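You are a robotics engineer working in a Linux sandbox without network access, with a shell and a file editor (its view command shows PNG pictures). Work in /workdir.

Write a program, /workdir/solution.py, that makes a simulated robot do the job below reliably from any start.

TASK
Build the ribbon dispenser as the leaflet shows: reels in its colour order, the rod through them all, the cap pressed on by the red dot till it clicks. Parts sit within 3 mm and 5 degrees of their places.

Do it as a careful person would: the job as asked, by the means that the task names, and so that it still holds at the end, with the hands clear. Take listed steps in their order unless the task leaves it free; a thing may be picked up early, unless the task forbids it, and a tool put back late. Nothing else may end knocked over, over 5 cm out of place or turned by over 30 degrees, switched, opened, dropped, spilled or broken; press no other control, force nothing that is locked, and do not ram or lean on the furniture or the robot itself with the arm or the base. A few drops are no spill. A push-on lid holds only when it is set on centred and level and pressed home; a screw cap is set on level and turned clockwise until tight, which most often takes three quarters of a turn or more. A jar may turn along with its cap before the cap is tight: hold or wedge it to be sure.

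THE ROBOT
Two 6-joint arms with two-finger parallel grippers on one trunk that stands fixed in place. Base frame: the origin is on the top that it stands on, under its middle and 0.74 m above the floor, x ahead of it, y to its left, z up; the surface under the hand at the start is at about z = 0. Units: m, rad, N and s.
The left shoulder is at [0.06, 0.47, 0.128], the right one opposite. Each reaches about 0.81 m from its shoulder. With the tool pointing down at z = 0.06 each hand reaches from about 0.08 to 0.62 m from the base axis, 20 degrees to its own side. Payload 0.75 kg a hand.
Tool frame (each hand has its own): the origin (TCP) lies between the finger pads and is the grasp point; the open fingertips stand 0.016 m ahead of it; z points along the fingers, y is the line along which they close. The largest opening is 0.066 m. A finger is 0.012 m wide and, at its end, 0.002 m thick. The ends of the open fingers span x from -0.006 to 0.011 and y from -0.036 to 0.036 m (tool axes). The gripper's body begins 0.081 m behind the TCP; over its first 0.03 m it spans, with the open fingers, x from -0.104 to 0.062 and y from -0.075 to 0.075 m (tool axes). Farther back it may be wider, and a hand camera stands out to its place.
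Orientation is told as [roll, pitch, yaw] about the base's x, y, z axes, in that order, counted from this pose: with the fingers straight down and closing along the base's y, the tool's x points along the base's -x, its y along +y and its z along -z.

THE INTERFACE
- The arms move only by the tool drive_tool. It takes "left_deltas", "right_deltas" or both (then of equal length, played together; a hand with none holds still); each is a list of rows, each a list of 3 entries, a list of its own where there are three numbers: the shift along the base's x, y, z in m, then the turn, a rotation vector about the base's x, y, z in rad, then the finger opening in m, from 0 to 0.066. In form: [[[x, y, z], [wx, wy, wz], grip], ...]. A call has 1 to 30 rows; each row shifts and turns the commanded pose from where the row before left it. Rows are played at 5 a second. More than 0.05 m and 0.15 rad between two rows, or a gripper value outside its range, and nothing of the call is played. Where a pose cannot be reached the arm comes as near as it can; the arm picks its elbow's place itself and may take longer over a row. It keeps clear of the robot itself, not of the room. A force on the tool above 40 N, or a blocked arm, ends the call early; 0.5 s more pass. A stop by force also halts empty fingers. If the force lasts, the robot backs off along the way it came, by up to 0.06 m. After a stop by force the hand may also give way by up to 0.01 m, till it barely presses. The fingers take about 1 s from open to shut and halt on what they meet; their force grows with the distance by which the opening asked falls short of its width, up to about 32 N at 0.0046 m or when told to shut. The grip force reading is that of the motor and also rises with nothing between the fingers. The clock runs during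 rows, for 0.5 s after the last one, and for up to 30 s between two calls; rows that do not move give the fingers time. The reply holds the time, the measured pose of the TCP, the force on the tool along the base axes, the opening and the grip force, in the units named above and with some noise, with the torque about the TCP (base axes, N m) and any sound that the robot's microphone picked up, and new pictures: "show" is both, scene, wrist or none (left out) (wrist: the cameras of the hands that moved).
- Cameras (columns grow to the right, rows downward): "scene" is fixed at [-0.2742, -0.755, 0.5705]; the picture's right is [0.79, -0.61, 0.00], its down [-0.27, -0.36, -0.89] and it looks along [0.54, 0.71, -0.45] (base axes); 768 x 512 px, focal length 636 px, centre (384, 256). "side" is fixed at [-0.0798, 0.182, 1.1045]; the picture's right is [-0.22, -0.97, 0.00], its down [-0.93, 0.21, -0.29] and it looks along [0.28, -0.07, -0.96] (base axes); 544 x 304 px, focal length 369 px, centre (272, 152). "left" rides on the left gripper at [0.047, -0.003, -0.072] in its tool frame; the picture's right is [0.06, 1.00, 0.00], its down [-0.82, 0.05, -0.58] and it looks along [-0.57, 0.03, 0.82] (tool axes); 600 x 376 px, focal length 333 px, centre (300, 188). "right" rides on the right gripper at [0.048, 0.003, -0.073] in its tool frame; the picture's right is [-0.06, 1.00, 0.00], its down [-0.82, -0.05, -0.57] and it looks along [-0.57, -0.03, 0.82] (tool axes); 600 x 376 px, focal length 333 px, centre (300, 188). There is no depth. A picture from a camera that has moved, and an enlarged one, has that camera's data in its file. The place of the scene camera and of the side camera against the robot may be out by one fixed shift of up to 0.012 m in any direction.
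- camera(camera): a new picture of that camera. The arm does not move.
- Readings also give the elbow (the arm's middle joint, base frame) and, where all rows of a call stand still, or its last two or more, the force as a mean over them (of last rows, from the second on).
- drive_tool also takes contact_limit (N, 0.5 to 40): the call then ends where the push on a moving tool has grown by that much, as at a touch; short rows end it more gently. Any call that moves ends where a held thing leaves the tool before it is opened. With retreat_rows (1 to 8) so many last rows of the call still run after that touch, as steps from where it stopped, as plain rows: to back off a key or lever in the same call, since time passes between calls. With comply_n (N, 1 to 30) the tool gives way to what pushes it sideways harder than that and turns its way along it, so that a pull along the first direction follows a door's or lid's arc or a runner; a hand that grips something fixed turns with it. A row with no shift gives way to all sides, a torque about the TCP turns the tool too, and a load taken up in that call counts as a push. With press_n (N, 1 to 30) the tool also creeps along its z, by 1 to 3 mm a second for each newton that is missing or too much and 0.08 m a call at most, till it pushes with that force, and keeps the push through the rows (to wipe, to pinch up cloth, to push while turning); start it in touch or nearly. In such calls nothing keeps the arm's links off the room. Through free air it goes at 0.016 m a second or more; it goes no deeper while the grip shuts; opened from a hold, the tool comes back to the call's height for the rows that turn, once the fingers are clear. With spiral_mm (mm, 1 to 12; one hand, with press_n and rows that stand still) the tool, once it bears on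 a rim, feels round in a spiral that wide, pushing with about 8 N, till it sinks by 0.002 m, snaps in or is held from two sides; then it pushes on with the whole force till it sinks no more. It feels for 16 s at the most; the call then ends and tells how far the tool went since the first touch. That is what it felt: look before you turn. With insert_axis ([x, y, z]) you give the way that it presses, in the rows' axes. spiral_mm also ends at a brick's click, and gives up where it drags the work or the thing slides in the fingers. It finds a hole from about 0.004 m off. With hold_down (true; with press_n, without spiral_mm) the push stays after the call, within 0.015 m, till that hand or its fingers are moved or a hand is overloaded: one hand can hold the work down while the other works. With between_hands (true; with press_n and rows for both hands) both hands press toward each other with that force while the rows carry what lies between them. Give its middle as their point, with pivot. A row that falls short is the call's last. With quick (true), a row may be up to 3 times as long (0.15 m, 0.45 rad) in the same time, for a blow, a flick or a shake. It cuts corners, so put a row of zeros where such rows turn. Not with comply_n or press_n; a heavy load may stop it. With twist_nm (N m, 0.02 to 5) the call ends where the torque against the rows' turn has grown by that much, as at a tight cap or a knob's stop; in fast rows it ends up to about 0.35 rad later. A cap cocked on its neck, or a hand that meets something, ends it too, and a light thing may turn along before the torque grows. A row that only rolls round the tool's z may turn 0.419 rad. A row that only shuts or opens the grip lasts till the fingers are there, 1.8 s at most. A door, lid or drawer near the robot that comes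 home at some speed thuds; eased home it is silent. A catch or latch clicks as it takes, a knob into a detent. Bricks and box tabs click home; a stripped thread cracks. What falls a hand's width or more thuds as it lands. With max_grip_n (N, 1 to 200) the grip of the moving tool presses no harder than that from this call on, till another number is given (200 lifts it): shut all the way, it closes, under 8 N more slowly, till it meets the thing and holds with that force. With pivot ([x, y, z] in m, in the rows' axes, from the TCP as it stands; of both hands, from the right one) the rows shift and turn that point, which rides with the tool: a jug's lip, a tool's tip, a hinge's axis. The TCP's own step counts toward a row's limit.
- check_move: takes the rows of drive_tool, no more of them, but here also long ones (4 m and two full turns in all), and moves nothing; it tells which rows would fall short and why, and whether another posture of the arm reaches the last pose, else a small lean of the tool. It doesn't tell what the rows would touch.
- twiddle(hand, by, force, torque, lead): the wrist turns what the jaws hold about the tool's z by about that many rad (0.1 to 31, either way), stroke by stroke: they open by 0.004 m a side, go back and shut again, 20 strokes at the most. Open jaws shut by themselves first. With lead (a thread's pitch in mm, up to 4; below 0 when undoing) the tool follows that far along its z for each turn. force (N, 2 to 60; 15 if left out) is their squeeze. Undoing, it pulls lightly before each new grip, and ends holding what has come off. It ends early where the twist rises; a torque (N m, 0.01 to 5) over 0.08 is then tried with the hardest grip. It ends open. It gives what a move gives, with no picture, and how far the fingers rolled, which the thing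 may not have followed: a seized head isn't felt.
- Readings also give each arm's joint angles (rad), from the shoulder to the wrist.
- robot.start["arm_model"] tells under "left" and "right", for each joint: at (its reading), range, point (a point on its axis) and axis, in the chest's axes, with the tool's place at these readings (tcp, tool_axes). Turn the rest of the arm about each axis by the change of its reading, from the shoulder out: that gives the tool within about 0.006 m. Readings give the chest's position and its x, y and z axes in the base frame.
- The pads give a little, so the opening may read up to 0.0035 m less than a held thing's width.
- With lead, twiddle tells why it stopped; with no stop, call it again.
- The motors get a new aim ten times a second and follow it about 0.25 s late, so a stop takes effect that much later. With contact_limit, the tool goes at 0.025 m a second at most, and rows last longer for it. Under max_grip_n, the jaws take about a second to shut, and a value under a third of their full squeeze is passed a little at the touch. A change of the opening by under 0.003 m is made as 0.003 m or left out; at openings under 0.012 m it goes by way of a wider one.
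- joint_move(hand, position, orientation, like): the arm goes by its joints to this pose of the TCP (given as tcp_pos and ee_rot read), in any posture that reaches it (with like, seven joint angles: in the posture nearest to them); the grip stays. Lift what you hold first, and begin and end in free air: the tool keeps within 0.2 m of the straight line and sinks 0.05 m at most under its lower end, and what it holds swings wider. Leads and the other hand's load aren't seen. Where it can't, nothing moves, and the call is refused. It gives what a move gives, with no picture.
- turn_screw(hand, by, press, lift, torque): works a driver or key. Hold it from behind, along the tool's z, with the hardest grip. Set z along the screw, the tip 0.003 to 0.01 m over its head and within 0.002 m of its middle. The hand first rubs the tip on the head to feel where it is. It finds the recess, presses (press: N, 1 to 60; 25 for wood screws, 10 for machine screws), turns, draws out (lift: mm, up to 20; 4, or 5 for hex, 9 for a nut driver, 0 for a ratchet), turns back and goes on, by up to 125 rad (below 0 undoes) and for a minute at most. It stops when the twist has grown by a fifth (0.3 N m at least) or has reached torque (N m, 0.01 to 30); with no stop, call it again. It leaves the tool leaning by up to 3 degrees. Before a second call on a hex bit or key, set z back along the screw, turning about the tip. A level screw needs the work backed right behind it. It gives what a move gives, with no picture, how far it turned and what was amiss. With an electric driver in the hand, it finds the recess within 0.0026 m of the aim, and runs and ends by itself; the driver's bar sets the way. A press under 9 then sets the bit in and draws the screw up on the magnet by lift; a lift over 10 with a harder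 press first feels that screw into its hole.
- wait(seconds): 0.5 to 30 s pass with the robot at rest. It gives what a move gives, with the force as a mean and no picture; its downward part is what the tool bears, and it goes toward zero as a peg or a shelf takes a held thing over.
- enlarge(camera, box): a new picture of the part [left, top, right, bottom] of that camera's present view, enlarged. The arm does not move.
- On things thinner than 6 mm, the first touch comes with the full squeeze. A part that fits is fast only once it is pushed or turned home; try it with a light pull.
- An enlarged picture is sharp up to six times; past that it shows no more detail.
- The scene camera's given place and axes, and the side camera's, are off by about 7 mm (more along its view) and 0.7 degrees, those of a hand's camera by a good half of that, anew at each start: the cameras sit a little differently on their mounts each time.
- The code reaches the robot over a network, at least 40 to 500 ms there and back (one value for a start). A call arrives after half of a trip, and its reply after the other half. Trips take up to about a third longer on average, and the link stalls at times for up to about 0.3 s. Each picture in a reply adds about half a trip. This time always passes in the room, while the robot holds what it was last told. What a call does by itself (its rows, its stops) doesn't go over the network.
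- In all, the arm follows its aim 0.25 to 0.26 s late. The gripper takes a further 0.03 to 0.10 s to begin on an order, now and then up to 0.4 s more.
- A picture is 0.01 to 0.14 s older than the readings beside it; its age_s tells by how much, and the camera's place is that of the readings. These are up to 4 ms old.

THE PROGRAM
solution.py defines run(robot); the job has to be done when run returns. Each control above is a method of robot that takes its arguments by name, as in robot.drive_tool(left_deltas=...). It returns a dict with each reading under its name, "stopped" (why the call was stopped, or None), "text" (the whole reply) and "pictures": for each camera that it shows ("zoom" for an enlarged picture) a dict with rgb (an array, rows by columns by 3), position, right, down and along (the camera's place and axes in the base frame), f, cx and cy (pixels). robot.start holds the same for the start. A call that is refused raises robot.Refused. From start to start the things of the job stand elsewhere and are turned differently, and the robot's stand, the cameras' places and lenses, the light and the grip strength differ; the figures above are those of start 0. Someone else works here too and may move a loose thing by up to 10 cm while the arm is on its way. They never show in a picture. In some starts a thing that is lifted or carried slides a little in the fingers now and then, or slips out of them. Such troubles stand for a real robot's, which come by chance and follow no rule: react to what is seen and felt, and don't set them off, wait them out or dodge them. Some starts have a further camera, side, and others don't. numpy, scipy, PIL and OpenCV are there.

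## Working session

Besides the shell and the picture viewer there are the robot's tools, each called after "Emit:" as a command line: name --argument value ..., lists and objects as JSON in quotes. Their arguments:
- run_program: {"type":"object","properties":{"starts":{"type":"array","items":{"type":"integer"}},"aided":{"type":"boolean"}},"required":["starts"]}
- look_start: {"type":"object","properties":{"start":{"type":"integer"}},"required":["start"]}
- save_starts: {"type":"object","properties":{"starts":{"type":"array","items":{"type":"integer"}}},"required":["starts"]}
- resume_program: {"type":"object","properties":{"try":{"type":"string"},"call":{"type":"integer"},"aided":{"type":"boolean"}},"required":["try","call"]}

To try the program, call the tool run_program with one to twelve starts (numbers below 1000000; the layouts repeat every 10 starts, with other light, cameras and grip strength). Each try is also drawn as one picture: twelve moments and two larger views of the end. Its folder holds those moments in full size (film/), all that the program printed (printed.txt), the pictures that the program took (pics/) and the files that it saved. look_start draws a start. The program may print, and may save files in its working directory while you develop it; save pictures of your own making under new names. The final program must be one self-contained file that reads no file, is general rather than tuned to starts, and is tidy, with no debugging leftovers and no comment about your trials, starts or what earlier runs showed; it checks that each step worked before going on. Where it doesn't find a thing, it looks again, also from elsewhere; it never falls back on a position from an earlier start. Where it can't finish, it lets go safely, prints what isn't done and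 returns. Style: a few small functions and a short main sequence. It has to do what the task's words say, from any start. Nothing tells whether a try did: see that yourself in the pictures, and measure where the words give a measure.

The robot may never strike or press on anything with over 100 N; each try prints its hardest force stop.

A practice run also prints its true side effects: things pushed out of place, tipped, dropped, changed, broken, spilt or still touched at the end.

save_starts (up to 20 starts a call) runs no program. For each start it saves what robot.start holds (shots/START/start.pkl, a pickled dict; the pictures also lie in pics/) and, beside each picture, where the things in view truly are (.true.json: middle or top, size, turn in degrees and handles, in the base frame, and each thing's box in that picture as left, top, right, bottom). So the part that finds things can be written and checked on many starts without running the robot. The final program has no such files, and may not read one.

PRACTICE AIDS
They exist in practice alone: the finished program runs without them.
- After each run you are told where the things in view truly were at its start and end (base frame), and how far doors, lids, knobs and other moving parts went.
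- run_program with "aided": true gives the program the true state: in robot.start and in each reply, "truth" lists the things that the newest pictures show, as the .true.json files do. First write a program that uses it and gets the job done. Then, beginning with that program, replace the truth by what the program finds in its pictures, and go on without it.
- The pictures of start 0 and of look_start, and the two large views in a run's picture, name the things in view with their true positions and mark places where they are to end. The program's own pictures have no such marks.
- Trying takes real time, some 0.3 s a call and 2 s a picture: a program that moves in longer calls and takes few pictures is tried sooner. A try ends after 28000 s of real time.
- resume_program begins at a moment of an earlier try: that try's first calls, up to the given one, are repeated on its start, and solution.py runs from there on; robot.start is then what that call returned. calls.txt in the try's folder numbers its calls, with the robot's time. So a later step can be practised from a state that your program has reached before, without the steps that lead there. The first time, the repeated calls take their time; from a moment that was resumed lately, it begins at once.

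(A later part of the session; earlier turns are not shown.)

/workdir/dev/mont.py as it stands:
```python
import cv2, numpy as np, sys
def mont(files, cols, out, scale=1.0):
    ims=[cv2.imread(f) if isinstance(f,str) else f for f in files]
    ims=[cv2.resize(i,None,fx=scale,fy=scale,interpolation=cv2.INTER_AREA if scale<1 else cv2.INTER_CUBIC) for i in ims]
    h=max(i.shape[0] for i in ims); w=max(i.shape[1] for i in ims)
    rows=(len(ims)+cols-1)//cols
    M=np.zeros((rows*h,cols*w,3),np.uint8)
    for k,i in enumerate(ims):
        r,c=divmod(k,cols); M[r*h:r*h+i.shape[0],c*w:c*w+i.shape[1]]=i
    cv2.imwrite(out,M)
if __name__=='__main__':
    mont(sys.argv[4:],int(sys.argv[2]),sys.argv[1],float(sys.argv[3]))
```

```bash
cd /workdir; cat src/c_fit.py src/d_arm.py
```

```text
# ---------------------------------------------------------------- fitting shapes to pictures

class Body:
    """A shape at a pose. A fit may move it by about its slack (mm and degrees, own axes), and with its carrier."""

    def __init__(self, shape, at, slack=None, carrier=None):
        self.shape, self.pose, self.guess, self.slack, self.carrier = shape, at, at, slack, carrier
        self.match, self.seen, self.doubt = 0.0, 0.0, None


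class View:
    """A picture and the pose of its camera (x to the right, y down, z ahead)."""

    def __init__(self, picture, at):
        self.pose, self.rgb = at, picture["rgb"]
        self.image = cv2.GaussianBlur(np.sqrt(self.rgb.astype(np.float32) + 4) * 16, (0, 0), 0.8)
        self.f, self.centre = picture["f"], np.array([picture["cx"], picture["cy"]]) - 0.5
        self.size = np.array(self.rgb.shape[1::-1])

    def project(self, points):
        local = carry(inv(self.pose), points)
        return self.f * local[..., :2] / np.maximum(local[..., 2:], 1e-3) + self.centre

    def inside(self, pixels, margin=0):
        return np.all((pixels >= margin) & (pixels <= self.size - 1 - margin), axis=-1)

    def sample(self, pixels, image=None):
        pixels = pixels.astype(np.float32)
        image = self.image if image is None else image
        return cv2.remap(image, pixels[..., 0], pixels[..., 1], cv2.INTER_LINEAR, borderMode=cv2.BORDER_REPLICATE)


def visible_edges(view, body, bodies):
    """The body's edge points that the view shows: their own coordinates, pixel normals and pixel lengths."""
    dots = body.shape.dots
    to_eye = unit(carry(inv(body.pose), view.pose[:3, 3]) - dots[:, :3])
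    front, other = (dots[:, 6:9] * to_eye).sum(1), (dots[:, 9:12] * to_eye).sum(1)
    dots = dots[np.where(dots[:, 12] > 0, front * other < 0, np.maximum(front, other) > 0.03)]
    dots = dots[view.inside(view.project(carry(body.pose, dots[:, :3])), 3)]
    dots = dots[~hidden(view.pose[:3, 3], carry(body.pose, dots[:, :3]), bodies)]
    pixels = view.project(carry(body.pose, dots[:, :3]))
    along = view.project(carry(body.pose, dots[:, :3] + dots[:, 3:6] * dots[:, 13:])) - pixels
    return dots[:, :3], unit(along[:, ::-1] * [1, -1]), np.linalg.norm(along, axis=1)


def edge_candidates(view, pixels, normals, reach):
    """The four strongest colour steps along each normal, as offsets in pixels and strengths."""
    steps = np.arange(-reach - 1, reach + 1.01, 0.5)
    line = pixels[:, None] + steps[None, :, None] * normals[:, None]
    side = normals[:, None, ::-1] * [1, -1]
    colours = sum(view.sample(line + k * side) for k in (-1.5, 0, 1.5)) / 3
    slope = np.linalg.norm(colours[:, 2:] - colours[:, :-2], axis=2)
    before, here, after = slope[:, :-2], slope[:, 1:-1], slope[:, 2:]
    strength = np.where((here >= before) & (here > after), here, 0)
    offset = steps[2:-2] + 0.25 * (before - after) / np.minimum(before - 2 * here + after, -1e-6)
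    best = np.argsort(-strength, axis=1)[:, :4]
    return np.take_along_axis(offset, best, 1), np.take_along_axis(strength, best, 1)


class Trace:
    """The edge points of one body in one view, with the places where the picture may show them."""

    def __init__(self, view, body, bodies, reach):
        self.view, self.body = view, body
        self.points, self.normals, length = visible_edges(view, body, bodies)
        self.share = np.minimum(length / 4, 1)
        if len(self.points):
            self.pixels = view.project(carry(body.pose, self.points))
            self.offsets, strength = edge_candidates(view, self.pixels, self.normals, reach)
            self.trust = np.clip(strength - 1.5, 0, None) ** 2 / (strength ** 2 + 25)

    def misses(self, spread):
        """How far the likeliest colour step lies from each edge point, and how much it counts."""
        moved = ((self.view.project(carry(self.body.pose, self.points)) - self.pixels) * self.normals).sum(1)
        misses = self.offsets - moved[:, None]
        weights = self.trust * np.exp(-0.5 * (misses / spread) ** 2)
        rows, best = np.arange(len(misses)), weights.argmax(1)
        return misses[rows, best], weights[rows, best]

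    def slopes(self, mover):
        """The pixels by which the edge points move along their normals as that body moves."""
        if mover not in (self.body, self.body.carrier):
            return np.zeros((len(self.points), 6))
        world = carry(self.body.pose, self.points)
        local = carry(inv(self.view.pose), world)
        pull = np.c_[self.normals, -(self.normals * local[:, :2]).sum(1) / local[:, 2]] * self.view.f / local[:, 2:]
        pull = pull @ self.view.pose[:3, :3].T @ mover.pose[:3, :3]
        return np.c_[pull, np.cross(carry(inv(mover.pose), world), pull)]


def fit(views, bodies, covers, reaches=(10, 5, 3)):
    """Move the bodies until their edges lie on those in the pictures."""
    stiffness = np.concatenate([body.slack * RADIANS for body in bodies]) ** -2.0
    for reach in reaches:
        traces = [Trace(view, body, [*bodies, *covers], reach) for view in views for body in bodies]
        traces = [trace for trace in traces if len(trace.points)]
        for spread in reach * np.array([0.6, 0.5, 0.4, 0.3, 0.25, 0.25]):
            normal = np.diag(stiffness)
            right = -stiffness * np.concatenate([twist(inv(body.guess) @ body.pose) for body in bodies])
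            for trace in traces:
                misses, weights = trace.misses(spread)
                slopes = np.hstack([trace.slopes(body) for body in bodies])
                weighted = slopes.T * weights * trace.share / spread ** 2
                normal, right = normal + weighted @ slopes, right + weighted @ misses
            for body, step in zip(bodies, np.linalg.solve(normal, right).reshape(-1, 6)):
                motion = body.pose @ untwist(step) @ inv(body.pose)
                body.pose = motion @ body.pose
                for load in (other for other in bodies if other.carrier is body):
                    load.pose, load.guess = motion @ load.pose, motion @ load.guess
    for body, doubt in zip(bodies, np.sqrt(np.diag(np.linalg.inv(normal))).reshape(-1, 6)):
        own = [trace for trace in traces if trace.body is body]
        body.doubt, body.seen = doubt, sum(trace.share.sum() for trace in own)
        body.match = sum(trace.share @ np.minimum(3 * trace.misses(1.0)[1], 1) for trace in own) / max(body.seen, 1)


def fitted(views, shape, guess, covers, slack, reaches=(10, 5, 3)):
    body = Body(shape, guess, slack)
    fit(views, [body], covers, reaches)
    return body


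def merit(body):
    return body.match * body.seen ** 0.25


def best_fit(views, shape, guesses, covers, slack, good=0.9):
    """Fit from the first guess and, unless that fits well, from the others: one of those must do clearly better."""
    body = fitted(views, shape, guesses[0], covers, slack)
    if body.match > good:
        return body
    rival = max((fitted(views, shape, guess, covers, slack) for guess in guesses[1:]), key=merit)
    return rival if merit(rival) > 1.05 * merit(body) and rival.match > body.match else body


# ---------------------------------------------------------------- the arms

OPEN = 66.0
JOINTS = [0, 1, 3, 4, 5, 6]
DEAD_BAND = np.array([3, 17, 7.5, 1.3, 3.2, 1.5]) / 1000
CAMERA_MOUNT = {"left": untwist(np.array([47.6, -3.0, -73.3, -0.490, -0.461, 1.459])),
                "right": untwist(np.array([47.5, 2.9, -74.0, -0.469, -0.498, 1.574]))}


class Trouble(Exception):
    """A step did not work."""


class Arm:
    """One arm. Its poses are true ones: the readings with the errors of the joints and the tool taken out."""

    def __init__(self, robot, side):
        self.robot, self.side = robot, side
        model, chest = robot.start["arm_model"][side], 1000 * np.array(robot.start["chest position"])
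        self.pivots, self.axes = 1000 * np.array(model["point"])[JOINTS] + chest, unit(np.array(model["axis"])[JOINTS])
        self.zero, self.limits = np.array(model["at"])[JOINTS], np.array(model["range"])[JOINTS]
        self.home = pose(1000 * np.array(model["tcp"]) + chest,
                         Rotation.from_matrix(np.transpose(model["tool_axes"])).as_matrix())
        self.errors, self.sag, self.band = np.zeros(12), np.zeros(6), DEAD_BAND.copy()
        self.grip, self.eye, self.mounted, self.clicked = OPEN, CAMERA_MOUNT[side], False, False
        self.read(robot.start)
        self.aim = self.joints

    def chain(self, joints):
        """The tool's pose at these joint angles, and how it moves with each of them."""
        frame, pivots, axes = np.eye(4), [], []
        for pivot, axis, angle in zip(self.pivots, self.axes, joints - self.zero):
            pivots.append(carry(frame, pivot))
            axes.append(frame[:3, :3] @ axis)
            frame = frame @ pose(pivot, spin(angle * axis)) @ pose(-pivot)
        tool = frame @ self.home
        return tool, np.vstack([np.cross(axes, tool[:3, 3] - pivots).T, np.transpose(axes)])

    def solve(self, goal, joints):
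        for _ in range(20):
            tool, slopes = self.chain(joints)
            step = np.linalg.solve(slopes, way(tool, goal))
            joints = joints + step / max(1, np.abs(step).max() / 0.3)
            if np.abs(step).max() < 1e-4:
                return joints
        raise Trouble(f"the {self.side} arm does not reach far enough")

    def read(self, reply):
        axes = Rotation.from_euler("xyz", reply[f"{self.side}_ee_rot"]).as_matrix() @ np.diag([-1, 1, -1])
        told = pose(1000 * np.array(reply[f"{self.side}_tcp_pos"]), axes)
        self.joints = self.solve(told, np.array(reply[f"{self.side}_joint angles"])[JOINTS])
        self.opening, self.force = 1000 * reply[f"{self.side}_opening"], np.array(reply[f"{self.side}_force"])
        self.clicked |= any(sound in str(reply.get("heard")) for sound in ("snap", "click"))

    def tool(self, joints):
        return self.chain(joints + self.errors[:6])[0] @ untwist(self.errors[6:])

    @property
    def at(self):
        return self.tool(self.joints)

    def path(self, goals, pace=25):
        """The joint readings, row by row, along straight lines through these poses."""
        start, path = self.at, [self.joints]
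        for goal in goals:
            step = way(start, goal)
            count = int(max(np.linalg.norm(step[:3]), 250 * np.linalg.norm(step[3:])) / pace) + 1
            for share in np.arange(1, count + 1) / count:
                tool = moved(start, share * step) @ inv(untwist(self.errors[6:]))
                path.append(self.solve(tool, path[-1] + self.errors[:6]) - self.errors[:6])
            start = goal
        if np.any(path[1:] < self.limits[:, 0] + 0.02) or np.any(path[1:] > self.limits[:, 1] - 0.02):
            raise Trouble(f"a joint of the {self.side} arm is at its end")

    def rows(self, aims, whole=False):
        tools, rows = [self.chain(aim)[0] for aim in (self.aim, *aims)], []
        for start, end in zip(tools, tools[1:]):
            step = way(start, end) * [0.001, 0.001, 0.001, 1, 1, 1]
            count = 1 if whole else int(max(np.linalg.norm(step[:3]) / 0.049, np.linalg.norm(step[3:]) / 0.149)) + 1
            rows += [[(step[:3] / count).tolist(), (step[3:] / count).tolist(), self.grip / 1000]] * count
        return rows

    def reaches(self, *goals):
        try:
            rows = self.rows([self.path(goals[:count + 1])[-1] + self.sag for count in range(len(goals))], whole=True)
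        except Trouble:
            return False
        return "would fall short" not in self.robot.check_move(**{f"{self.side}_deltas": rows})["text"]

    def move(self, *goals, pace=25, free=True):
        """Go through the poses. Each joint's aim leads by its dead band; in free air, sag and band are learnt."""
        path = self.path(goals, pace)
        steps = np.diff(path, axis=0)
        senses = np.sign(steps) * (np.abs(steps) > 0.0005)
        aims = list(path[1:] + senses * self.band)
        play({self: np.array([path[0] + senses[0] * self.band, *aims, aims[-1], aims[-1], path[-1]]) + self.sag})
        if free:
            miss = np.clip((path[-1] - self.joints) * np.abs(senses[-1]), -0.025, 0.025)
            far = np.abs(path[-1] - path[0]).max() > 0.1
            self.sag = self.sag + (0.8 if far else 0.5) * miss
            self.band = np.clip(self.band + 0.1 * senses[-1] * miss * (not far), 0.6 * DEAD_BAND, 1.6 * DEAD_BAND)

    def settle(self, *goals, within=1.2, pace=25):
        """Go through the poses and end close to the last one, unless something is in the way."""
        sag = self.sag
        self.move(*goals, pace=pace)
        for _ in range(7):
            distance, angle = gap(self.at, goals[-1])
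            if self.force[2] > 16 and distance > 2:
                self.sag = sag
                raise Trouble(f"the {self.side} hand met something")
            if max(distance, 2 * angle) < within:
                break
            self.move(goals[-1])

    def relax(self):
        play({self: [self.joints + self.sag] * 3})

    def fingers(self, opening):
        self.grip = opening
        play({self: [self.aim] * 3})

    def look(self):
        return View(self.robot.camera(camera=self.side)["pictures"][self.side], self.at @ self.eye)


def play(plans):
    """Move the arms together through their joint aims."""
    robot, rows = next(iter(plans)).robot, {arm: arm.rows(aims) for arm, aims in plans.items()}
    for first in range(0, max(map(len, rows.values())), 30):
        reply = robot.drive_tool(**{f"{arm.side}_deltas": rows[arm][first:first + 30] for arm in plans})
        cut_short = reply["stopped"] or "out of reach" in reply["text"]
        for arm, aims in plans.items():
            arm.read(reply)
            arm.aim = arm.joints if cut_short else aims[-1]
        if cut_short:
            raise Trouble(f"a move was cut short: {reply['stopped'] or 'out of reach'}")
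```

```bash
cd /workdir; cat src/e_see.py src/f_bench.py
```

```text
# ---------------------------------------------------------------- finding things by colour and outline

HUES = {"red": (-2, 10, 0.35), "dark": (19, 10.5, 0.13), "pale": (34.5, 6.5, 0.18),
        "yellow": (48, 8, 0.35), "green": (128, 25, 0.2), "blue": (223, 15, 0.3)}
TABLE = np.mgrid[-90:430:5, -520:520:5, :1].reshape(3, -1).T


def colour_mask(view, colour):
    """Where the picture has this colour, with the pale table top taken as white."""
    image = cv2.GaussianBlur(view.rgb.astype(np.float32), (0, 0), 1) + 1
    low, high = image.min(axis=2), image.max(axis=2)
    white = np.median(image[(low > 0.6 * high) & (low >= 0.75 * np.percentile(low, 97))], axis=0)
    hue, saturation, value = cv2.split(cv2.cvtColor(image / white, cv2.COLOR_RGB2HSV))
    middle, width, least = HUES[colour]
    return (np.abs((hue - middle + 180) % 360 - 180) < width) & (saturation > least) & (value > 0.08)


def silhouette(view, bodies):
    mask = np.zeros(view.rgb.shape[:2], np.uint8)
    for body in bodies:
        for corners in body.shape.corners:
            pixels = view.project(carry(body.pose, corners))
            if np.abs(pixels).max() < 1e5:
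                cv2.fillConvexPoly(mask, cv2.convexHull(pixels.round().astype(np.int32)), 1)
    return mask > 0


def colour_evidence(view, colour, covers):
    """+1 where the picture has the colour, -1 where it has not, 0 behind the covers and on its rim."""
    evidence = np.where(colour_mask(view, colour), 1, -1) * ~silhouette(view, covers)
    evidence[[0, -1]] = evidence[:, [0, -1]] = 0
    return evidence.astype(np.float32)


def probes(shape):
    """Points just inside a shape, and points on a wider outline round it."""
    dots = shape.dots[np.linspace(0, len(shape.dots) - 1, 90).astype(int)]
    inner = dots[:, :3] - 2.5 * unit(dots[:, 6:9] + dots[:, 9:12])
    low, high = dots[:, :3].min(axis=0), dots[:, :3].max(axis=0)
    return inner, (dots[:, :3] + 12 * (2 * dots[:, :3] - low - high) / (high - low) * [1, 1, 0.3])[::2]


def colour_guesses(view, shape, evidence, lie):
    """The poses, lying so on the table, at which the shape covers a patch of the colour best: some for each patch."""
    inner, outer = (carry(lie, points) for points in probes(shape))
    patches = cv2.connectedComponents((cv2.dilate(evidence, np.ones((7, 7))) > 0).astype(np.uint8))[1]
    places = TABLE[view.inside(view.project(TABLE + inner.mean(axis=0) * Z))]
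    labels = patches[tuple(view.project(places + inner.mean(axis=0) * Z).astype(int).T[::-1])]
    places, labels = places[labels > 0], labels[labels > 0]
    turns = [turn(Z, yaw) @ shift(*-inner.mean(axis=0)[:2]) for yaw in range(0, 360, 10)] if len(places) else []
    scores = np.array([sum(weight * view.sample(view.project(places[:, None] + carry(turned, points)), evidence).mean(axis=1)
                           for weight, points in ((1, inner), (-0.5, outer))) for turned in turns])
    guesses = []
    for label in sorted(set(labels), key=lambda label: -scores[:, labels == label].max())[:4]:
        own, ranked = [], np.where(labels == label, scores, 0)
        for i, j in zip(*np.unravel_index(np.argsort(-ranked, axis=None)[:300], ranked.shape)):
            guess = pose(places[j]) @ turns[i] @ lie
            if ranked[i, j] > 0.4 and len(own) < 8 and all(np.any(np.greater(gap(guess, g), (16, 15))) for g in own):
                own.append(guess)
        guesses += own
    return guesses


def search(view, shape, colour, height, covers, slack=(10, 10, 1, 1, 1, 8), whole=None):
    """The best fit of the shape (or of a whole that it carries) to a patch of its colour, apart from the covers."""
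    def new(bodies):
        return [body for body in bodies if all(gap(body.pose, cover.pose)[0] > 20 for cover in covers)]

    guesses = colour_guesses(view, shape, colour_evidence(view, colour, covers), shift(z=height))
    rough = new(fitted([view], whole or shape, guess, covers, slack, (16, 10, 5, 3)) for guess in guesses)
    steps = (-12, -6, 0, 6, 12)
    return max(new(best_fit([view], body.shape, around(body.pose, steps, steps), covers, slack, good=0.95)
                   for body in sorted(rough, key=merit)[-2:]), key=merit, default=None)


# ---------------------------------------------------------------- what is where

REEL_ORDER = ("red", "yellow", "green", "blue")
AXIS = shift(0, 10, 48.5)
ARM_DOUBT = np.r_[[0.03] * 6, 1, 1, 1, 0.01, 0.01, 0.01]
SHAFT_HOLD, KNOB_HOLD = (52, 0, 6), (-15, 0, 0)


@dataclass(eq=False)
class Part:
    """A part of the kit. It lies loose at a pose, is in a hand, or is on the base at a pose in the base's frame."""

    name: str
    shape: Shape
    colour: str
    heights: tuple      # of its origin: on its rest, and on the bare table
    width: float        # between the fingers
    holds: list         # the tool's place on it, its lean and its roll round the part, the best first
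    seat: np.ndarray    # its place in the base's frame
    play: tuple         # how freely it lies there
    clear: tuple        # the offset from the seat at which it is clear of everything
    pose = on_base = in_hand = hand = taken = None


def kit():
    def holds(place, leans, roll=0):
        return [(place, lean, roll) for lean in leans]

    cheeks = [Part("cheek", CHEEK, "pale", (49, 41), 56, holds((0, 0, -3), (20, 25, 30, 15, 35, 10, 0)),
                   AXIS @ shift(x), (0.5, 0.3, 0.5, 0.5, 1, 0.5), (x / 40, 0, 35)) for x in (-80, 80)]
    reel_holds = holds((0, 0, 3), (20, 25, 15, 30)) + holds((0, 0, 10), (15, 5, -10), -28) + holds((0, 0, 3), (10, 0))
    reels = [Part(f"{colour} reel", REEL, colour, (38, 28), 55, reel_holds,
                  AXIS @ shift(x), (2, 0.5, 0.5, 1, 1.5, 1.5), (-6 * int(x / 60), 0, 70))
             for colour, x in zip(REEL_ORDER, (-60, -20, 20, 60))]
    rod = Part("rod", ROD, "dark", (24, 11), 8, holds(SHAFT_HOLD, (15, 10, 20, 5, 0, -5)),
               AXIS @ shift(-86), (3, 1, 1.5, 1, 1, 0.7), (-222, 0, 0))
    cap = Part("cap", CAP, "red", (20, 11), 22, holds((4, 0, 10), (20, 15, 10, 5, 0, -5, -10)),
               AXIS @ shift(99), (3, 1, 1, 1, 2, 2), (35, 0, 0))
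    bar = Part("guide bar", BAR, "dark", (24, 6), 18, holds((0, 0, 12.5), (5, 0, 10, -5, 15, -10)),
               shift(0, -39, 27), (0.7, 0.7, 3, 2, 2, 0.5), (0, -4, 45))
    return cheeks, reels, rod, cap, bar


class Bench:
    def __init__(self, robot):
        self.left, self.right = Arm(robot, "left"), Arm(robot, "right")
        self.cheeks, self.reels, self.rod, self.cap, self.bar = kit()
        self.parts = [*self.cheeks, *self.reels, self.rod, self.cap, self.bar]
        self.base, self.level, self.helper, self.lost = None, None, None, True
        self.doubt = np.diag(np.r_[ARM_DOUBT, ARM_DOUBT, 100, 100, 1] ** 2)

    def where(self, part):
        if part.hand:
            return part.hand.at @ part.in_hand
        return part.pose if part.on_base is None else self.base @ part.on_base

    def off_seat(self, part):
        """How far the part is from its place, in millimetres and degrees."""
        return twist(inv(self.base @ part.seat) @ self.where(part)) / RADIANS

    def threaded(self, part):
        return part is self.rod and self.off_seat(part)[0] > -183 and np.linalg.norm(self.off_seat(part)[1:3]) < 15

    def placed(self):
        return [part for part in self.parts if part.on_base is not None]

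    def assembly(self):
        """The base and what is on it, as one shape."""
        shape = Shape().add(BASE, pose())
        for part in self.placed():
            shape.add(part.shape, part.on_base)
        return shape

    def covers(self, but=()):
        """Everything known that may hide something from a camera."""
        bodies = [Body(part.shape, self.where(part)) for part in self.parts
                  if part not in but and self.where(part) is not None]
        bodies += [Body(BASE, self.base)] if self.base is not None and BASE not in but else []
        return [Body(hand_cover(arm.opening), arm.at) for arm in (self.left, self.right)] + bodies

    def learn(self, arm, seen):
        """The base lies flat and mostly stays put: what a sight of it says against that is an error of the arm."""
        if self.level is None:
            self.level = shift(*seen.pose[:2, 3]) @ turn(Z, heading(seen.pose))
        tool, slopes = arm.at, np.zeros((6, 27))
        own = np.hstack([arm.chain(arm.joints + arm.errors[:6])[1], np.kron(np.eye(2), tool[:3, :3])])
        own[:3] += np.cross(own[3:].T, seen.pose[:3, 3] - tool[:3, 3]).T
        slopes[:, np.arange(12) + 12 * (arm is self.right)], slopes[[0, 1, 5], [24, 25, 26]] = -own, 1
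        to_base = np.kron(np.eye(2), self.level[:3, :3].T)
        slopes, miss = to_base @ slopes, to_base @ way(self.level, seen.pose)
        noise = np.diag((2 * seen.doubt) ** 2 + (RADIANS * [0.4, 0.4, 0.4, 0.15, 0.15, 0.15]) ** 2)
        for push in ([0.3, 0.3, 0.002], [100, 100, 1]):
            doubt = self.doubt + np.diag(np.r_[np.zeros(24), push] ** 2)
            weights = np.linalg.inv(slopes @ doubt @ slopes.T + noise)
            say("   learn", arm.side, miss / RADIANS, "chi", miss @ weights @ miss)
            if miss @ weights @ miss < 25:
                gain = doubt @ slopes.T @ weights
                step, self.doubt = gain @ miss, doubt - gain @ slopes @ doubt
                self.left.errors, self.right.errors = self.left.errors + step[:12], self.right.errors + step[12:24]
                self.level = moved(self.level, np.r_[step[24:26], 0, 0, 0, step[26]])
                break
        self.base = arm.at @ inv(tool) @ seen.pose

    def sight(self, arm, slack=2):
        """A picture by this hand, in which the base is found; its camera's pose is given in the base's frame."""
        view, slack = arm.look(), slack * np.array([1, 1, 1, 0.3, 0.3, 0.5])
        covers = self.covers(but=[BASE, *self.placed()])
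        guesses = around(self.base, (-18, -12, -6, 0, 6, 12, 18), (-12, -6, 0, 6, 12))
        whole = best_fit([view], self.assembly(), guesses, covers, slack, good=0.87)
        base = Body(BASE, whole.pose, slack)
        bodies = [base, *(Body(part.shape, whole.pose @ part.on_base, part.play, base) for part in self.placed())]
        fit([view], bodies, covers, (5, 3))
        note(f"sight {arm.side} whole {whole.match:.2f}/{whole.seen:.0f} {tw(inv(self.base) @ base.pose).round(1)}", view, bodies, covers)
        if whole.match < 0.6:
            self.lost = True
            raise Trouble("the base is not where it was")
        view.pose = inv(base.pose) @ view.pose
        self.learn(arm, base)
        return view

    def measure(self, part, views, guesses, slack):
        """Fit a part that is in a hand or on the base to the pictures. Tells whether they show it."""
        body = best_fit(views, part.shape, guesses, self.covers(but=[part]), slack)
        for view in views: note(f"measure {part.name} {tw(inv(guesses[0]) @ body.pose).round(1)}", view, [body], self.covers(but=[part]))
        shown = body.match > 0.65 and body.seen > 20
        if shown and part.hand:
            part.in_hand = inv(part.hand.at) @ body.pose
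        elif shown:
            part.on_base = inv(self.base) @ body.pose
        return shown

    def watch(self, arm):
        """See where the base is, and how the part in this hand sits in it; the helper adds a second picture."""
        views = [self.sight(hand) for hand in (self.helper, arm) if hand]
        for view in views:
            view.pose = self.base @ view.pose
        for part in (part for part in self.parts if part.hand is arm and not self.threaded(part)):
            size = np.linalg.norm(carry(part.in_hand, part.shape.dots[:, :3]), axis=1).max()
            slips = around(self.where(part), (-5, 0, 5), (0,), (-4, 0, 4, 8), np.arange(-2, 3) * 280 / size, arm.at)
            if not self.measure(part, views, slips, (2, 0.7, 2, 1.5, 3, 1.5)):
                raise Trouble(f"the {part.name} is not seen in the fingers")
        return views
```

```bash
cd /workdir; cat src/g_job.py
```

```text
# ---------------------------------------------------------------- getting about

def tool_pose(place, yaw=0.0, lean=0.0):
    """Fingers down, leaning away from the camera; at yaw 0 the camera looks along x."""
    return pose(place) @ turn(Z, yaw + 180) @ turn(X, 180) @ turn(Y, -lean)


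def hold_pose(arm, place, lean):
    """The tool on a part: the fingers close across the rod's line, and the camera is on the arm's own side."""
    return tool_pose(place, 180 if arm.side == "right" else 0, lean)


def lookout(arm, x, y, lean):
    """A pose high on the arm's own side, from which its camera looks down and toward the other side."""
    side = 1 if arm.side == "left" else -1
    return tool_pose((x, side * y, 290), -90 * side, lean)


def raised(at, height=135):
    return shift(z=max(0, height - at[2, 3])) @ at


def travel(arm, goal, height=135):
    """Go up, across and down to the goal, or straight there if it is close."""
    if gap(arm.at, goal)[0] > 25:
        arm.move(raised(arm.at, height), raised(goal, height))
    arm.settle(goal, within=2.5)


def park(arm):
    if gap(arm.at, lookout(arm, 250, 440, 0))[0] > 40:
        travel(arm, lookout(arm, 250, 440, 0))


# ---------------------------------------------------------------- looking for things

MIDDLE, OUTER, INNER, NEAR = (180, 260, -10), (240, 380, -22), (240, 250, -22), (70, 270, -22)
LOOKOUTS = [MIDDLE, INNER, NEAR, OUTER, (290, 200, -12), (110, 160, -15)]
RESTS = {ROD: (ROD_REST, shift(-85.5, 0, 24)), BAR: (BOARD, shift(65, 0, 24))}


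def mount_camera(arm, view):
    """Find where the camera sits on the hand, from the open fingers in its picture."""
    guesses = around(arm.at, (-6, -2, 2, 6), (-6, -2, 2, 6), (-5, 5), frame=view.pose)
    fingers = max((fitted([view], finger_shape(arm.opening), guess, (), (4, 4, 5, 0.4, 0.4, 0.4)) for guess in guesses),
                  key=merit)
    note("mount", view, [fingers], ())
    if fingers.match > 0.85:
        arm.eye, arm.mounted = inv(fingers.pose) @ view.pose, True
        view.pose = arm.at @ arm.eye


def find_base(bench, arm):
    """Find the base, then see it from two more sides, which also shows the errors of this arm."""
    bench.lost = True
    for place in LOOKOUTS:
        travel(arm, lookout(arm, *place))
        view = arm.look()
        if not arm.mounted:
            mount_camera(arm, view)
        covers = bench.covers(but=[BASE, *bench.placed()])
        base = search(view, BASE, "pale", 0, covers, (10, 10, 8, 4, 4, 8), bench.assembly())
        note("base", view, [base] if base else [], covers)
        if arm.mounted and base and base.match > 0.8 and base.seen > 200:
            bench.learn(arm, base)
            for x, lean in ((170, 5), (110, 25)):
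                travel(arm, bench.base @ hold_pose(arm, (x if arm is bench.right else -x, 10, 150), lean))
                bench.sight(arm, slack=5)
            bench.lost = False
            return
    raise Trouble("the base is not found")


def on_rest(view, part, rest, covers):
    """The part, fitted where it would lie on this rest, either way round."""
    guesses = [rest.pose @ turn(Z, yaw) @ RESTS[part.shape][1] for yaw in (0, 180)]
    return max((fitted([view], part.shape, guess, covers, (3, 1.5, 0.3, 1, 0.2, 1)) for guess in guesses), key=merit)


def facing_right(at):
    return at @ turn(Z, 180) if at[1, 0] > 0 else at


def recognise(bench, view, part):
    """The pose of a loose part, if the picture shows it."""
    covers = bench.covers(but=[part])
    if part.shape in RESTS:
        rest = search(view, RESTS[part.shape][0], "dark", 0, covers)
        note("rest", view, [rest] if rest else [], covers)
        body = on_rest(view, part, rest, covers) if rest and rest.match > 0.8 else None
    else:
        body = search(view, part.shape, part.colour, part.heights[0], covers)
    note(part.name, view, [body] if body else [], covers)
    if not body or body.match < 0.7 or body.seen < 25:
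        return None
    return body.pose if part is bench.rod else facing_right(body.pose)


def find(bench, arm, part):
    """Look from one place after another for the part, and for others like it."""
    first = NEAR if part in (bench.rod, bench.cap) else OUTER
    for place in sorted(LOOKOUTS, key=lambda place: place != first):
        travel(arm, lookout(arm, *place))
        view = arm.look()
        for other in bench.parts:
            if other.shape is part.shape and bench.where(other) is None:
                other.pose = recognise(bench, view, other)
        if part.pose is not None:
            return
    raise Trouble(f"the {part.name} is not found")


def look_closely(bench, arm, part):
    """The pose of the loose part under the hand, or None if it is not there."""
    view, covers, steps, slack = arm.look(), bench.covers(but=[part]), (-10, -5, 0, 5, 10), (5, 5, 3, 1, 1, 4)
    if part is bench.rod:
        rest = best_fit([view], ROD_REST, around(part.pose @ inv(RESTS[ROD][1]), steps, steps), bench.covers(), slack)
        note("pick rest", view, [rest], bench.covers())
        body = on_rest(view, part, rest, covers)
    else:
        yaws = (0, -30, 30, -60, 60, 90) if part is bench.cap else (0,)
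        guesses = [guess for yaw in yaws for guess in around(facing_right(part.pose @ turn(Z, yaw)), steps, steps,
                                                             np.subtract(part.heights, part.pose[2, 3]))]
        body = best_fit([view], part.shape, guesses, covers, slack)
    note(f"pick {part.name} {tw(inv(part.pose) @ body.pose).round(1)} z {body.pose[2, 3]:.1f}", view, [body], covers)
    return body.pose if body.match > 0.7 else None


def post_helper(bench):
    """The right hand's camera watches the rod's tip from the side, as the left one can't tell how high it is."""
    for x, y, z in ((60, 110, 210), (90, 100, 200), (120, 80, 190)):
        goal = bench.base @ tool_pose((x, y, z), np.degrees(np.arctan2(10 - y, -110 - x)), 10)
        if bench.right.reaches(goal):
            travel(bench.right, goal)
            bench.helper = bench.right
            return


# ---------------------------------------------------------------- handling

NUDGES = [(0, 0), (0, 0), (0.7, 0), (-0.7, 0), (0, 0.7), (0, -0.7), (1.4, 0), (-1.4, 0)]


def choose_hold(bench, arm, part):
    """The tool's pose on the part and in the room, such that the arm reaches both the part and its seat."""
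    for margin, (place, lean, roll) in itertools.product((10, 4, 0), part.holds):
        hold = hold_pose(arm, place, lean)
        grasp, seat = part.pose @ turn(X, roll) @ hold, bench.base @ part.seat
        ends = [pose(reach * unit((at[:3, 3] - arm.pivots[0]) * [1, 1, 0])) @ at
                for at in (grasp, seat @ shift(*part.clear) @ hold, seat @ hold) for reach in (-margin, margin)]
        if arm.reaches(raised(grasp @ shift(z=-60)), grasp @ shift(z=-60), *ends):
            say("hold", place, lean, roll, "margin", margin)
            return hold, grasp
    raise Trouble(f"the {part.name} is out of reach")


def approach(bench, arm, part):
    """Bring the open hand over the part, until a close look shows it where it was thought to be."""
    arm.grip = OPEN
    for attempt in range(6):
        if part.pose is None:
            find(bench, arm, part)
        hold, grasp = choose_hold(bench, arm, part)
        if attempt and np.all(np.less(gap(arm.at, grasp @ shift(z=-60)), (9, 6))):
            return hold, grasp
        travel(arm, grasp @ shift(z=-60))
        part.pose = look_closely(bench, arm, part)
    raise Trouble(f"the {part.name} is not where it was seen")


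def grasp_at(arm, grasp, width):
    arm.grip = min(OPEN, width + 20)
    arm.settle(grasp @ shift(z=-40), within=1.5)
    arm.settle(grasp, pace=12)
    arm.fingers(0)
    say("grip", arm.opening, tw(inv(grasp) @ arm.at))
    if not width - 7 < arm.opening < width + 3:
        raise Trouble("the fingers did not get hold")


def pick(bench, arm, part):
    hold, grasp = approach(bench, arm, part)
    grasp_at(arm, grasp, part.width)
    part.hand, part.in_hand, part.taken = arm, inv(hold), (arm.joints, hold)
    arm.move(shift(z=15) @ arm.at, shift(z=15) @ arm.at @ shift(z=-40), pace=8, free=False)


def back_off(arm, opening):
    arm.fingers(opening)
    arm.move(arm.at @ shift(z=-60), pace=15, free=False)
    arm.grip = OPEN


def let_go(bench, part, opening):
    arm = part.hand
    part.on_base, part.hand = inv(bench.base) @ bench.where(part), None
    back_off(arm, opening)


def put_back(part):
    """Set the held part down where it was taken from."""
    arm, (joints, hold) = part.hand, part.taken
    goal = shift(z=3) @ arm.tool(joints) @ pose(inv(hold)[:3, 3] - part.in_hand[:3, 3])
    travel(arm, shift(z=15) @ goal @ shift(z=-40))
    arm.settle(shift(z=15) @ goal)
    arm.move(goal, pace=5, free=False)
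    part.hand = None
    back_off(arm, min(OPEN, part.width + 20))


def aim_for(bench, part, offset):
    """The tool's pose at which the held part has this pose, counted from its seat."""
    goal = bench.base @ part.seat @ offset @ inv(part.in_hand)
    if not -14 < np.degrees(np.arcsin(-goal[2, 0])) < 37:
        raise Trouble(f"the {part.name} has turned too far in the fingers")
    return goal


def bring(bench, arm, part):
    """Take the part, unless it is in the hand already, and hold it clear of its seat."""
    if not part.hand:
        pick(bench, arm, part)
    travel(arm, aim_for(bench, part, shift(*part.clear)))
    bench.watch(arm)


def line_up(bench, part, offset, within):
    """Bring the held part to this pose, counted from its seat, and correct by what the cameras see."""
    for _ in range(3):
        part.hand.settle(aim_for(bench, part, offset), within=within, pace=12)
        bench.watch(part.hand)
        miss = bench.off_seat(part) - twist(offset) / RADIANS
        say("line up", part.name, offset[:3, 3], miss, "in hand", tw(part.in_hand))
        if np.abs(miss).max() < 1.3 * within:
            return


def enter(bench, part, outward, mouth, depth, within):
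    """Start the held part into its hole, whose mouth it meets this far out from its seat."""
    arm = part.hand
    for pitch, yaw in NUDGES:
        nudge = turn(Y, pitch) @ turn(Z, yaw)
        line_up(bench, part, pose((mouth + 3) * outward) @ nudge, within)
        arm.move(aim_for(bench, part, pose((mouth - depth) * outward) @ nudge), pace=3, free=False)
        say("enter", part.name, bench.off_seat(part), arm.force)
        bench.watch(arm)
        say("entered", part.name, bench.off_seat(part), "in hand", tw(part.in_hand))
        if bench.off_seat(part)[:3] @ outward < mouth - 0.4 * depth:
            return
        arm.move(pose(bench.base[:3, :3] @ outward * 4) @ arm.at, free=False)
    raise Trouble(f"the {part.name} does not go in")


def lower(bench, part, height):
    """Push the held part down its hole until it is no higher than this above its seat."""
    for extra in (1.5, 2, 4, 6):
        if bench.off_seat(part)[2] > height:
            part.hand.move(aim_for(bench, part, shift(z=height - extra)), pace=3, free=False)
            say("lower", bench.off_seat(part), part.hand.force)


def slide(bench, rod, end):
    """Push the rod on in short steps, and see after each that the base has not gone along with it."""
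    start = bench.off_seat(rod)[0]
    for x in np.linspace(start, end, int(abs(end - start) / 24) + 2)[1:]:
        rod.hand.move(aim_for(bench, rod, shift(x)), pace=6)
        say("slide", x, bench.off_seat(rod), rod.hand.force)
        bench.sight(rod.hand)
        say("slid", x, bench.off_seat(rod))
        if bench.off_seat(rod)[0] < x - 6:
            raise Trouble("the rod is stuck")


def check_seat(bench, arm, part):
    """Look at a part that was let go; if it is not in its place, it counts as loose again."""
    released, part.on_base = part.on_base, part.seat
    travel(arm, bench.base @ part.seat @ inv(part.in_hand) @ shift(z=-70))
    views = bench.watch(arm)
    guesses = [*around(bench.base @ part.seat, zs=(5, 10)), bench.base @ released]
    shown = bench.measure(part, views, guesses, np.maximum(part.play, 3 * np.eye(6)[2]))
    say("placed", part.name, shown, bench.off_seat(part))
    if not shown or np.any(np.abs(bench.off_seat(part)) > (4, 2.5, 2.5, 5, 5, 5)):
        part.pose, part.on_base = bench.where(part) if shown else None, None
        raise Trouble(f"the {part.name} is not in its place")
    part.on_base = part.seat


# ---------------------------------------------------------------- the steps of the leaflet

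def fit_cheek(bench, arm, cheek):
    if cheek.on_base is None:
        bring(bench, arm, cheek)
        line_up(bench, cheek, shift(cheek.clear[0] / 2, 0, 22), 2)
        enter(bench, cheek, Z, 10, 7, 0.7)
        lower(bench, cheek, 0.5)
        let_go(bench, cheek, OPEN)
    check_seat(bench, arm, cheek)


def set_reel(bench, arm, reel):
    if reel.on_base is None:
        bring(bench, arm, reel)
        line_up(bench, reel, shift(reel.clear[0] / 2, 0, 22), 2)
        enter(bench, reel, Z, 8, 7, 0.9)
        lower(bench, reel, 0.5)
        let_go(bench, reel, OPEN)
    check_seat(bench, arm, reel)


def start_rod(bench, arm, rod):
    """Thread the rod, held by its shaft, until the fingers are close to the cheek."""
    if rod.on_base is None:
        if not rod.hand:
            pick(bench, arm, rod)
        post_helper(bench)
        travel(arm, aim_for(bench, rod, shift(rod.clear[0], 0, 45)), height=100)
        bench.watch(arm)
        line_up(bench, rod, shift(*rod.clear), 1.5)
        enter(bench, rod, -X, 187, 9, 0.9)
        slide(bench, rod, -14 - inv(rod.in_hand)[0, 3])
        let_go(bench, rod, 30)


def hold_knob(bench, arm, rod):
    hold = hold_pose(arm, KNOB_HOLD, 20)
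    travel(arm, bench.where(rod) @ hold @ shift(z=-50), height=100)
    views = bench.watch(arm)
    if not bench.measure(rod, views, around(bench.where(rod), (-6, 0, 6), pitches=(-2, 0, 2)), rod.play):
        raise Trouble("the rod is not where it was left")
    say("rod", bench.off_seat(rod))
    grasp_at(arm, bench.where(rod) @ hold, 22)
    rod.hand, rod.in_hand, rod.on_base = arm, inv(arm.at) @ bench.where(rod), None


def push_rod(bench, arm, rod):
    """Push the rod by its knob through the far cheek, and keep hold of it."""
    if not rod.hand:
        hold_knob(bench, arm, rod)
    if bench.off_seat(rod)[0] < -23:
        slide(bench, rod, -33)
        enter(bench, rod, -X, 27, 9, 1)
    slide(bench, rod, -0.5)
    bench.helper = None


def squeeze(bench, holds, stride):
    """Both hands bear toward each other by one more stride, and keep to the line of their holds."""
    plans = {}
    for (arm, hold), sense in zip(holds.items(), (1, -1)):
        axis, stray = np.r_[sense * bench.base[:3, 0], 0, 0, 0], way(arm.at, hold)
        step = stride * axis + 0.6 * (stray - (stray @ axis) * axis)
        plans[arm] = [arm.aim + np.linalg.solve(arm.chain(arm.joints)[1], step)] * 2
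    play(plans)


def press_cap(bench, arm, cap):
    """Press the cap onto the rod, against the hand that holds the knob, until it clicks."""
    if cap.on_base is not None or (cap.hand and arm.clicked):
        return
    if not bench.rod.hand:
        push_rod(bench, bench.left, bench.rod)
    bring(bench, arm, cap)
    arm.clicked = False
    enter(bench, cap, X, 14.5, 7.5, 0.8)
    holds = {hand: hand.at for hand in (bench.left, bench.right)}
    for _ in range(36):
        if arm.clicked or max(np.linalg.norm(hand.force) for hand in holds) > 39:
            break
        squeeze(bench, holds, 1.3)
        say("press", bench.off_seat(bench.rod), bench.off_seat(cap), *(hand.force @ bench.base[:3, :3] for hand in holds))
    play({hand: [hand.aim + share * (hand.joints + hand.sag - hand.aim) for share in (0.3, 0.6, 1, 1)] for hand in holds})
    if not arm.clicked:
        raise Trouble("the cap did not click")


def release_rod(bench, arm, cap):
    for part in (cap, bench.rod):
        if part.hand:
            let_go(bench, part, 40)
    bench.rod.on_base = bench.rod.seat
    check_seat(bench, arm, cap)


def lay_bar(bench, arm, bar):
    """The reels leave no room for the fingers further down, so the bar slides the last of the way by itself."""
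    if bar.on_base is None:
        bring(bench, arm, bar)
        enter(bench, bar, Z, 14, 7, 0.8)
        lower(bench, bar, 8)
        let_go(bench, bar, 21)
    check_seat(bench, arm, bar)


# ---------------------------------------------------------------- carrying on after trouble

def withdraw(bench, part):
    """Draw the held part back along the line of its seat, if it is on that line."""
    offset, outward = bench.off_seat(part)[:3], unit(np.array(part.clear))
    left = (part.clear - offset) @ outward
    if left > 0 and np.linalg.norm(np.cross(offset, outward)) < 15:
        part.hand.move(pose(bench.base[:3, :3] @ outward * left) @ part.hand.at, pace=8, free=False)


def recover(bench, arm, part):
    """Stop pushing, and get the hand and what it holds clear."""
    for hand in (bench.left, bench.right):
        hand.relax()
    for held in (held for held in bench.parts if held.hand and held.hand.opening < 2.5):
        held.on_base = inv(bench.base) @ bench.where(held) if bench.threaded(held) else None
        held.hand = held.pose = None
    if not part.hand:
        if arm.at[2, 3] < 100:
            back_off(arm, min(OPEN, max(arm.opening, part.width) + 10))
    elif part is bench.rod and inv(part.in_hand)[0, 3] < 0:
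        let_go(bench, part, 40)
    elif not (part is bench.cap and arm.clicked):
        withdraw(bench, part)
        if part.shape in (REEL, CAP):
            put_back(part)


def prepare(bench, arm):
    other = bench.left if arm is bench.right else bench.right
    if other is not bench.helper and all(part.hand is not other for part in bench.parts):
        park(other)
    if bench.lost or not arm.mounted:
        find_base(bench, arm)


def persist(bench, step, arm, part):
    """Do one step; after trouble, get clear and try again. Tells whether it is done."""
    for attempt in range(5):
        try:
            if attempt:
                recover(bench, arm, part)
            prepare(bench, arm)
            step(bench, arm, part)
            return True
        except Trouble as trouble:
            say("TROUBLE", part.name, trouble)
            print(f"Trouble with the {part.name}: {trouble}")
    return False


def clear_away(bench):
    """Set down what is still held, and take both hands out of the way."""
    for part in (part for part in bench.parts[::-1] if part.hand):
        with suppress(Trouble):
            recover(bench, part.hand, part)
            if part.hand and (part is bench.cap or bench.threaded(part)):
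                let_go(bench, part, 40)
            elif part.hand:
                put_back(part)
    for arm in (bench.left, bench.right):
        with suppress(Trouble):
            park(arm)


def run(robot):
    bench = Bench(robot)
    left, right = bench.left, bench.right
    steps = [*((fit_cheek, right, cheek) for cheek in bench.cheeks),
             *((set_reel, left, reel) for reel in bench.reels[::-1]),
             (start_rod, left, bench.rod), (push_rod, left, bench.rod),
             (press_cap, right, bench.cap), (release_rod, right, bench.cap), (lay_bar, right, bench.bar)]
    while steps and persist(bench, *steps[0]):
        steps.pop(0)
    clear_away(bench)
    print("Not done: " + ", ".join(dict.fromkeys(part.name for _, _, part in steps)) if steps else "Done.")
```

```bash
cd /workdir; cat dev/build.sh dev/z_debug.py dev/summ.py dev/show.py dev/common.py; ls runs | tail -15; ls runs/019_start35 | head -30; nproc
```

```text
#!/bin/bash
cd /workdir; cat src/[a-y]_*.py > solution.py
if [ "$1" != final ]; then cat dev/z_debug.py >> solution.py; fi
python3 -c "import ast;ast.parse(open('solution.py').read())" && wc -l solution.py


import pickle as _pickle, time as _time
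np.set_printoptions(precision=2, suppress=True, linewidth=200, legacy='1.25')
_S = dict(n=0, calls=0, t=0, moves=[])
_LOG = open('log.txt', 'w')
def tw(T): return twist(T) / RADIANS
def say(*a): print(f"[c{_S['calls']} t{_S['t']:.0f} p{_time.process_time():.0f}]", *[round(float(x), 2) if isinstance(x, float) else x for x in a], flush=True, file=_LOG)
def _name(shape):
    return next((k for k, v in globals().items() if v is shape and k.isupper()), None)
def _pack(b, bodies):
    d = dict(b.__dict__); d['shape'] = _name(b.shape) or b.shape; d['carrier'] = bodies.index(b.carrier) if b.carrier in bodies else None
    if not isinstance(d['shape'], str): d['shape'] = dict(b.shape.__dict__)
    return d
def note(label, view, bodies, covers):
    _S['n'] += 1; bodies = list(bodies)
    say(f"#{_S['n']}", label, [f"{_name(b.shape)} {b.match:.2f}/{b.seen:.0f}" + (f" {tw(inv(b.guess) @ b.pose).round(1)}" if i == 0 or b.carrier is None else "") for i, b in enumerate(bodies)])
    _pickle.dump(dict(label=label, jpg=cv2.imencode('.png', view.rgb)[1], f=view.f, centre=view.centre, pose=view.pose, bodies=[_pack(b, bodies) for b in bodies], covers=[_pack(b, []) for b in covers], truth=_S.get('truth')), open(f"n{_S['n']:03d}.pkl", 'wb'))
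class _Spy:
    def __init__(self, robot): self._r = robot; self.start = robot.start; self.Refused = robot.Refused
    def __getattr__(self, name):
        f = getattr(self._r, name)
        def call(**kw):
            r = f(**kw); _S['calls'] += 1; _S['t'] = r.get('time_s', _S['t'])
            if r.get('truth'): _S['truth'] = r['truth']
            extra = {k: v for k, v in r.items() if not k.startswith(('left_', 'right_', 'chest', 'left joints', 'right joints')) and k not in ('text', 'pictures', 'truth', 'time_s') and v}
            if extra and name != 'check_move': say('  <<', name, extra)
            if 'left the tool' in str(r.get('stopped')) and 'truth' in self.start:
                say('   DROP at', r['left_tcp_pos'], r['right_tcp_pos'])
                self._r.wait(seconds=2); _S['calls'] += 1
                for cam in ('left' if 'left hand' in r['stopped'] else 'right', 'scene'):
                    T = self._r.camera(camera=cam)['truth']; _S['calls'] += 1
                    for t in (T['things'] if isinstance(T, dict) else T):
                        if any(w in t['name'] for w in ('cheek', 'satin', 'bar', 'reel rod', 'rod cap')): say('   DROP', cam, t['name'], t['centre'], t.get('yaw'), t.get('tilt'))
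            return r
        return call
_move = Arm.move
def _logged(self, *goals, **kw):
    q0, band = self.joints, self.band
    _move(self, *goals, **kw)
    _S['moves'].append(dict(side=self.side, call=_S['calls'], q0=q0, q=self.joints, goal=goals[-1], at=self.at, band=band, kw=kw, aim=self.aim, err=self.errors, force=self.force, sag=self.sag))
Arm.move = _logged
_run = run
def run(robot):
    try: _run(_Spy(robot))
    finally: _pickle.dump(_S['moves'], open('moves.pkl', 'wb'))
_watch = Bench.watch
def _watched(self, arm, *a, **k):
    r = _watch(self, arm, *a, **k)
    for p in self.parts:
        if p.hand and _S.get('truth'):
            w = self.where(p) @ shift(80.5 if p is self.rod else 0, 0, -6.5 if p.shape is CHEEK else 0)
            T = _S['truth']; T = T['things'] if isinstance(T, dict) else T
            t = min(T, key=lambda t: np.linalg.norm(1e3 * np.array(t['centre']) - w[:3, 3]))
            say('   truth', t['name'], 'est-true', w[:3, 3] - 1e3 * np.array(t['centre']), 'yaw', t['yaw'], 'tilt', t['tilt'], 'est pitch', np.degrees(np.arcsin(w[2, 0])))
    return r
Bench.watch = _watched
import sys,glob,re
for d in sorted(glob.glob('/workdir/runs/%s_*'%sys.argv[1]),key=lambda d:int(d.split('start')[-1])):
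    L=open(d+'/log.txt').read().splitlines()
    n=lambda w:sum(w in l for l in L)
    ent={k:n('entered '+k) for k in ('cheek','rod','cap','guide')}; ent['reel']=sum('entered' in l and 'reel' in l for l in L)
    print(d.split('/')[-1],L[-1].split(']')[0]+']',ent,'press',n('] press'))
    for l in L:
        if 'TROUBLE' in l or ('<<' in l and 'snap' not in l): print('    ',l[:int(sys.argv[2]) if len(sys.argv)>2 else 150])
"""show.py run cols scale n n n-n ...   (suffix r: raw picture)"""
from common import *
run,cols,scale=sys.argv[1],int(sys.argv[2]),float(sys.argv[3]); ims=[]
for a in sys.argv[4:]:
    r=run
    if ':' in a: r,a=a.split(':')
    raw=a.endswith('r'); a=a.rstrip('r'); lo,hi=(a.split('-')*2)[:2]
    for n in range(int(lo),int(hi)+1):
        if not os.path.exists(f'{rundir(r)}/n{n:03d}.pkl'): continue
        v,B,C,d=getnote(r,n); ims.append(overlay(v,[] if raw else B,C,max(scale,1),f"{r if r!=run else ''} {n} {d['label']} "+' '.join(f'{b.match:.2f}' for b in B)))
mont(ims,cols,'/workdir/dev/m1.png',min(scale,1))
import sys,pickle,glob,os
sys.path.insert(0,'/workdir/dev')
from mont import mont
for _f in sorted(glob.glob('/workdir/src/[a-y]_*.py')): exec(compile(open(_f).read(),_f,'exec'),globals())
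np.set_printoptions(precision=2,suppress=True,linewidth=190)
def load(f): return pickle.load(open(f,'rb'))
def note(*a): pass
say=print
def campose(p):
    R=np.c_[p['right'],p['down'],p['along']]; u,_,v=np.linalg.svd(R); return pose(np.array(p['position'])*1e3,u@v)
def tw(T): return twist(T)/RADIANS
def overlay(view,bodies,covers=(),scale=1,label=''):
    im=cv2.resize(np.ascontiguousarray(view.rgb[...,::-1]),None,fx=scale,fy=scale,interpolation=cv2.INTER_CUBIC)
    for b in bodies:
        t=Trace(view,b,[*bodies,*covers],3)
        if not len(t.points): continue
        m,w=t.misses(1.0)
        for p,ww in zip(t.pixels,w):
            q=((p+0.5)*scale-0.5)*16
            cv2.circle(im,(int(q[0]),int(q[1])),8,(0,255,0) if ww>0.15 else (255,0,255),-1,cv2.LINE_AA,4)
    cv2.putText(im,label,(3,14),0,0.5,(0,255,255),1)
    return im
def unpack(d):
    b=Body(None,None); b.__dict__.update(d)
    if isinstance(d['shape'],str): b.name=d['shape']; b.shape=globals()[d['shape']]
    else: b.name='?'; b.shape=Shape(); b.shape.__dict__.update(d['shape'])
    return b
def rundir(r): return r if os.path.isdir(r) else sorted(glob.glob(f'/workdir/runs/{r}*'))[-1]
def getnote(run,n):
    d=load(f'{rundir(run)}/n{int(n):03d}.pkl')
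    v=View(dict(rgb=cv2.imdecode(d['jpg'],1),f=d['f'],cx=d['centre'][0]+.5,cy=d['centre'][1]+.5),d['pose'])
    B=[unpack(b) for b in d['bodies']]
    for b in B: b.carrier=None if b.carrier is None else B[b.carrier]
    return v,B,[unpack(b) for b in d['covers']],d
016_start26
017_start36
018_start21
018_start23
018_start26
019_start30
019_start31
019_start32
019_start33
019_start34
019_start35
019_start37
019_start38
019_start39
019_start46
calls.txt
film
film.png
log.txt
moves.pkl
n001.pkl
n002.pkl
n003.pkl
n004.pkl
n005.pkl
n006.pkl
n007.pkl
n008.pkl
n009.pkl
n010.pkl
n011.pkl
n012.pkl
n013.pkl
n014.pkl
n015.pkl
n016.pkl
n017.pkl
n018.pkl
n019.pkl
n020.pkl
n021.pkl
n022.pkl
n023.pkl
n024.pkl
n025.pkl
2
```

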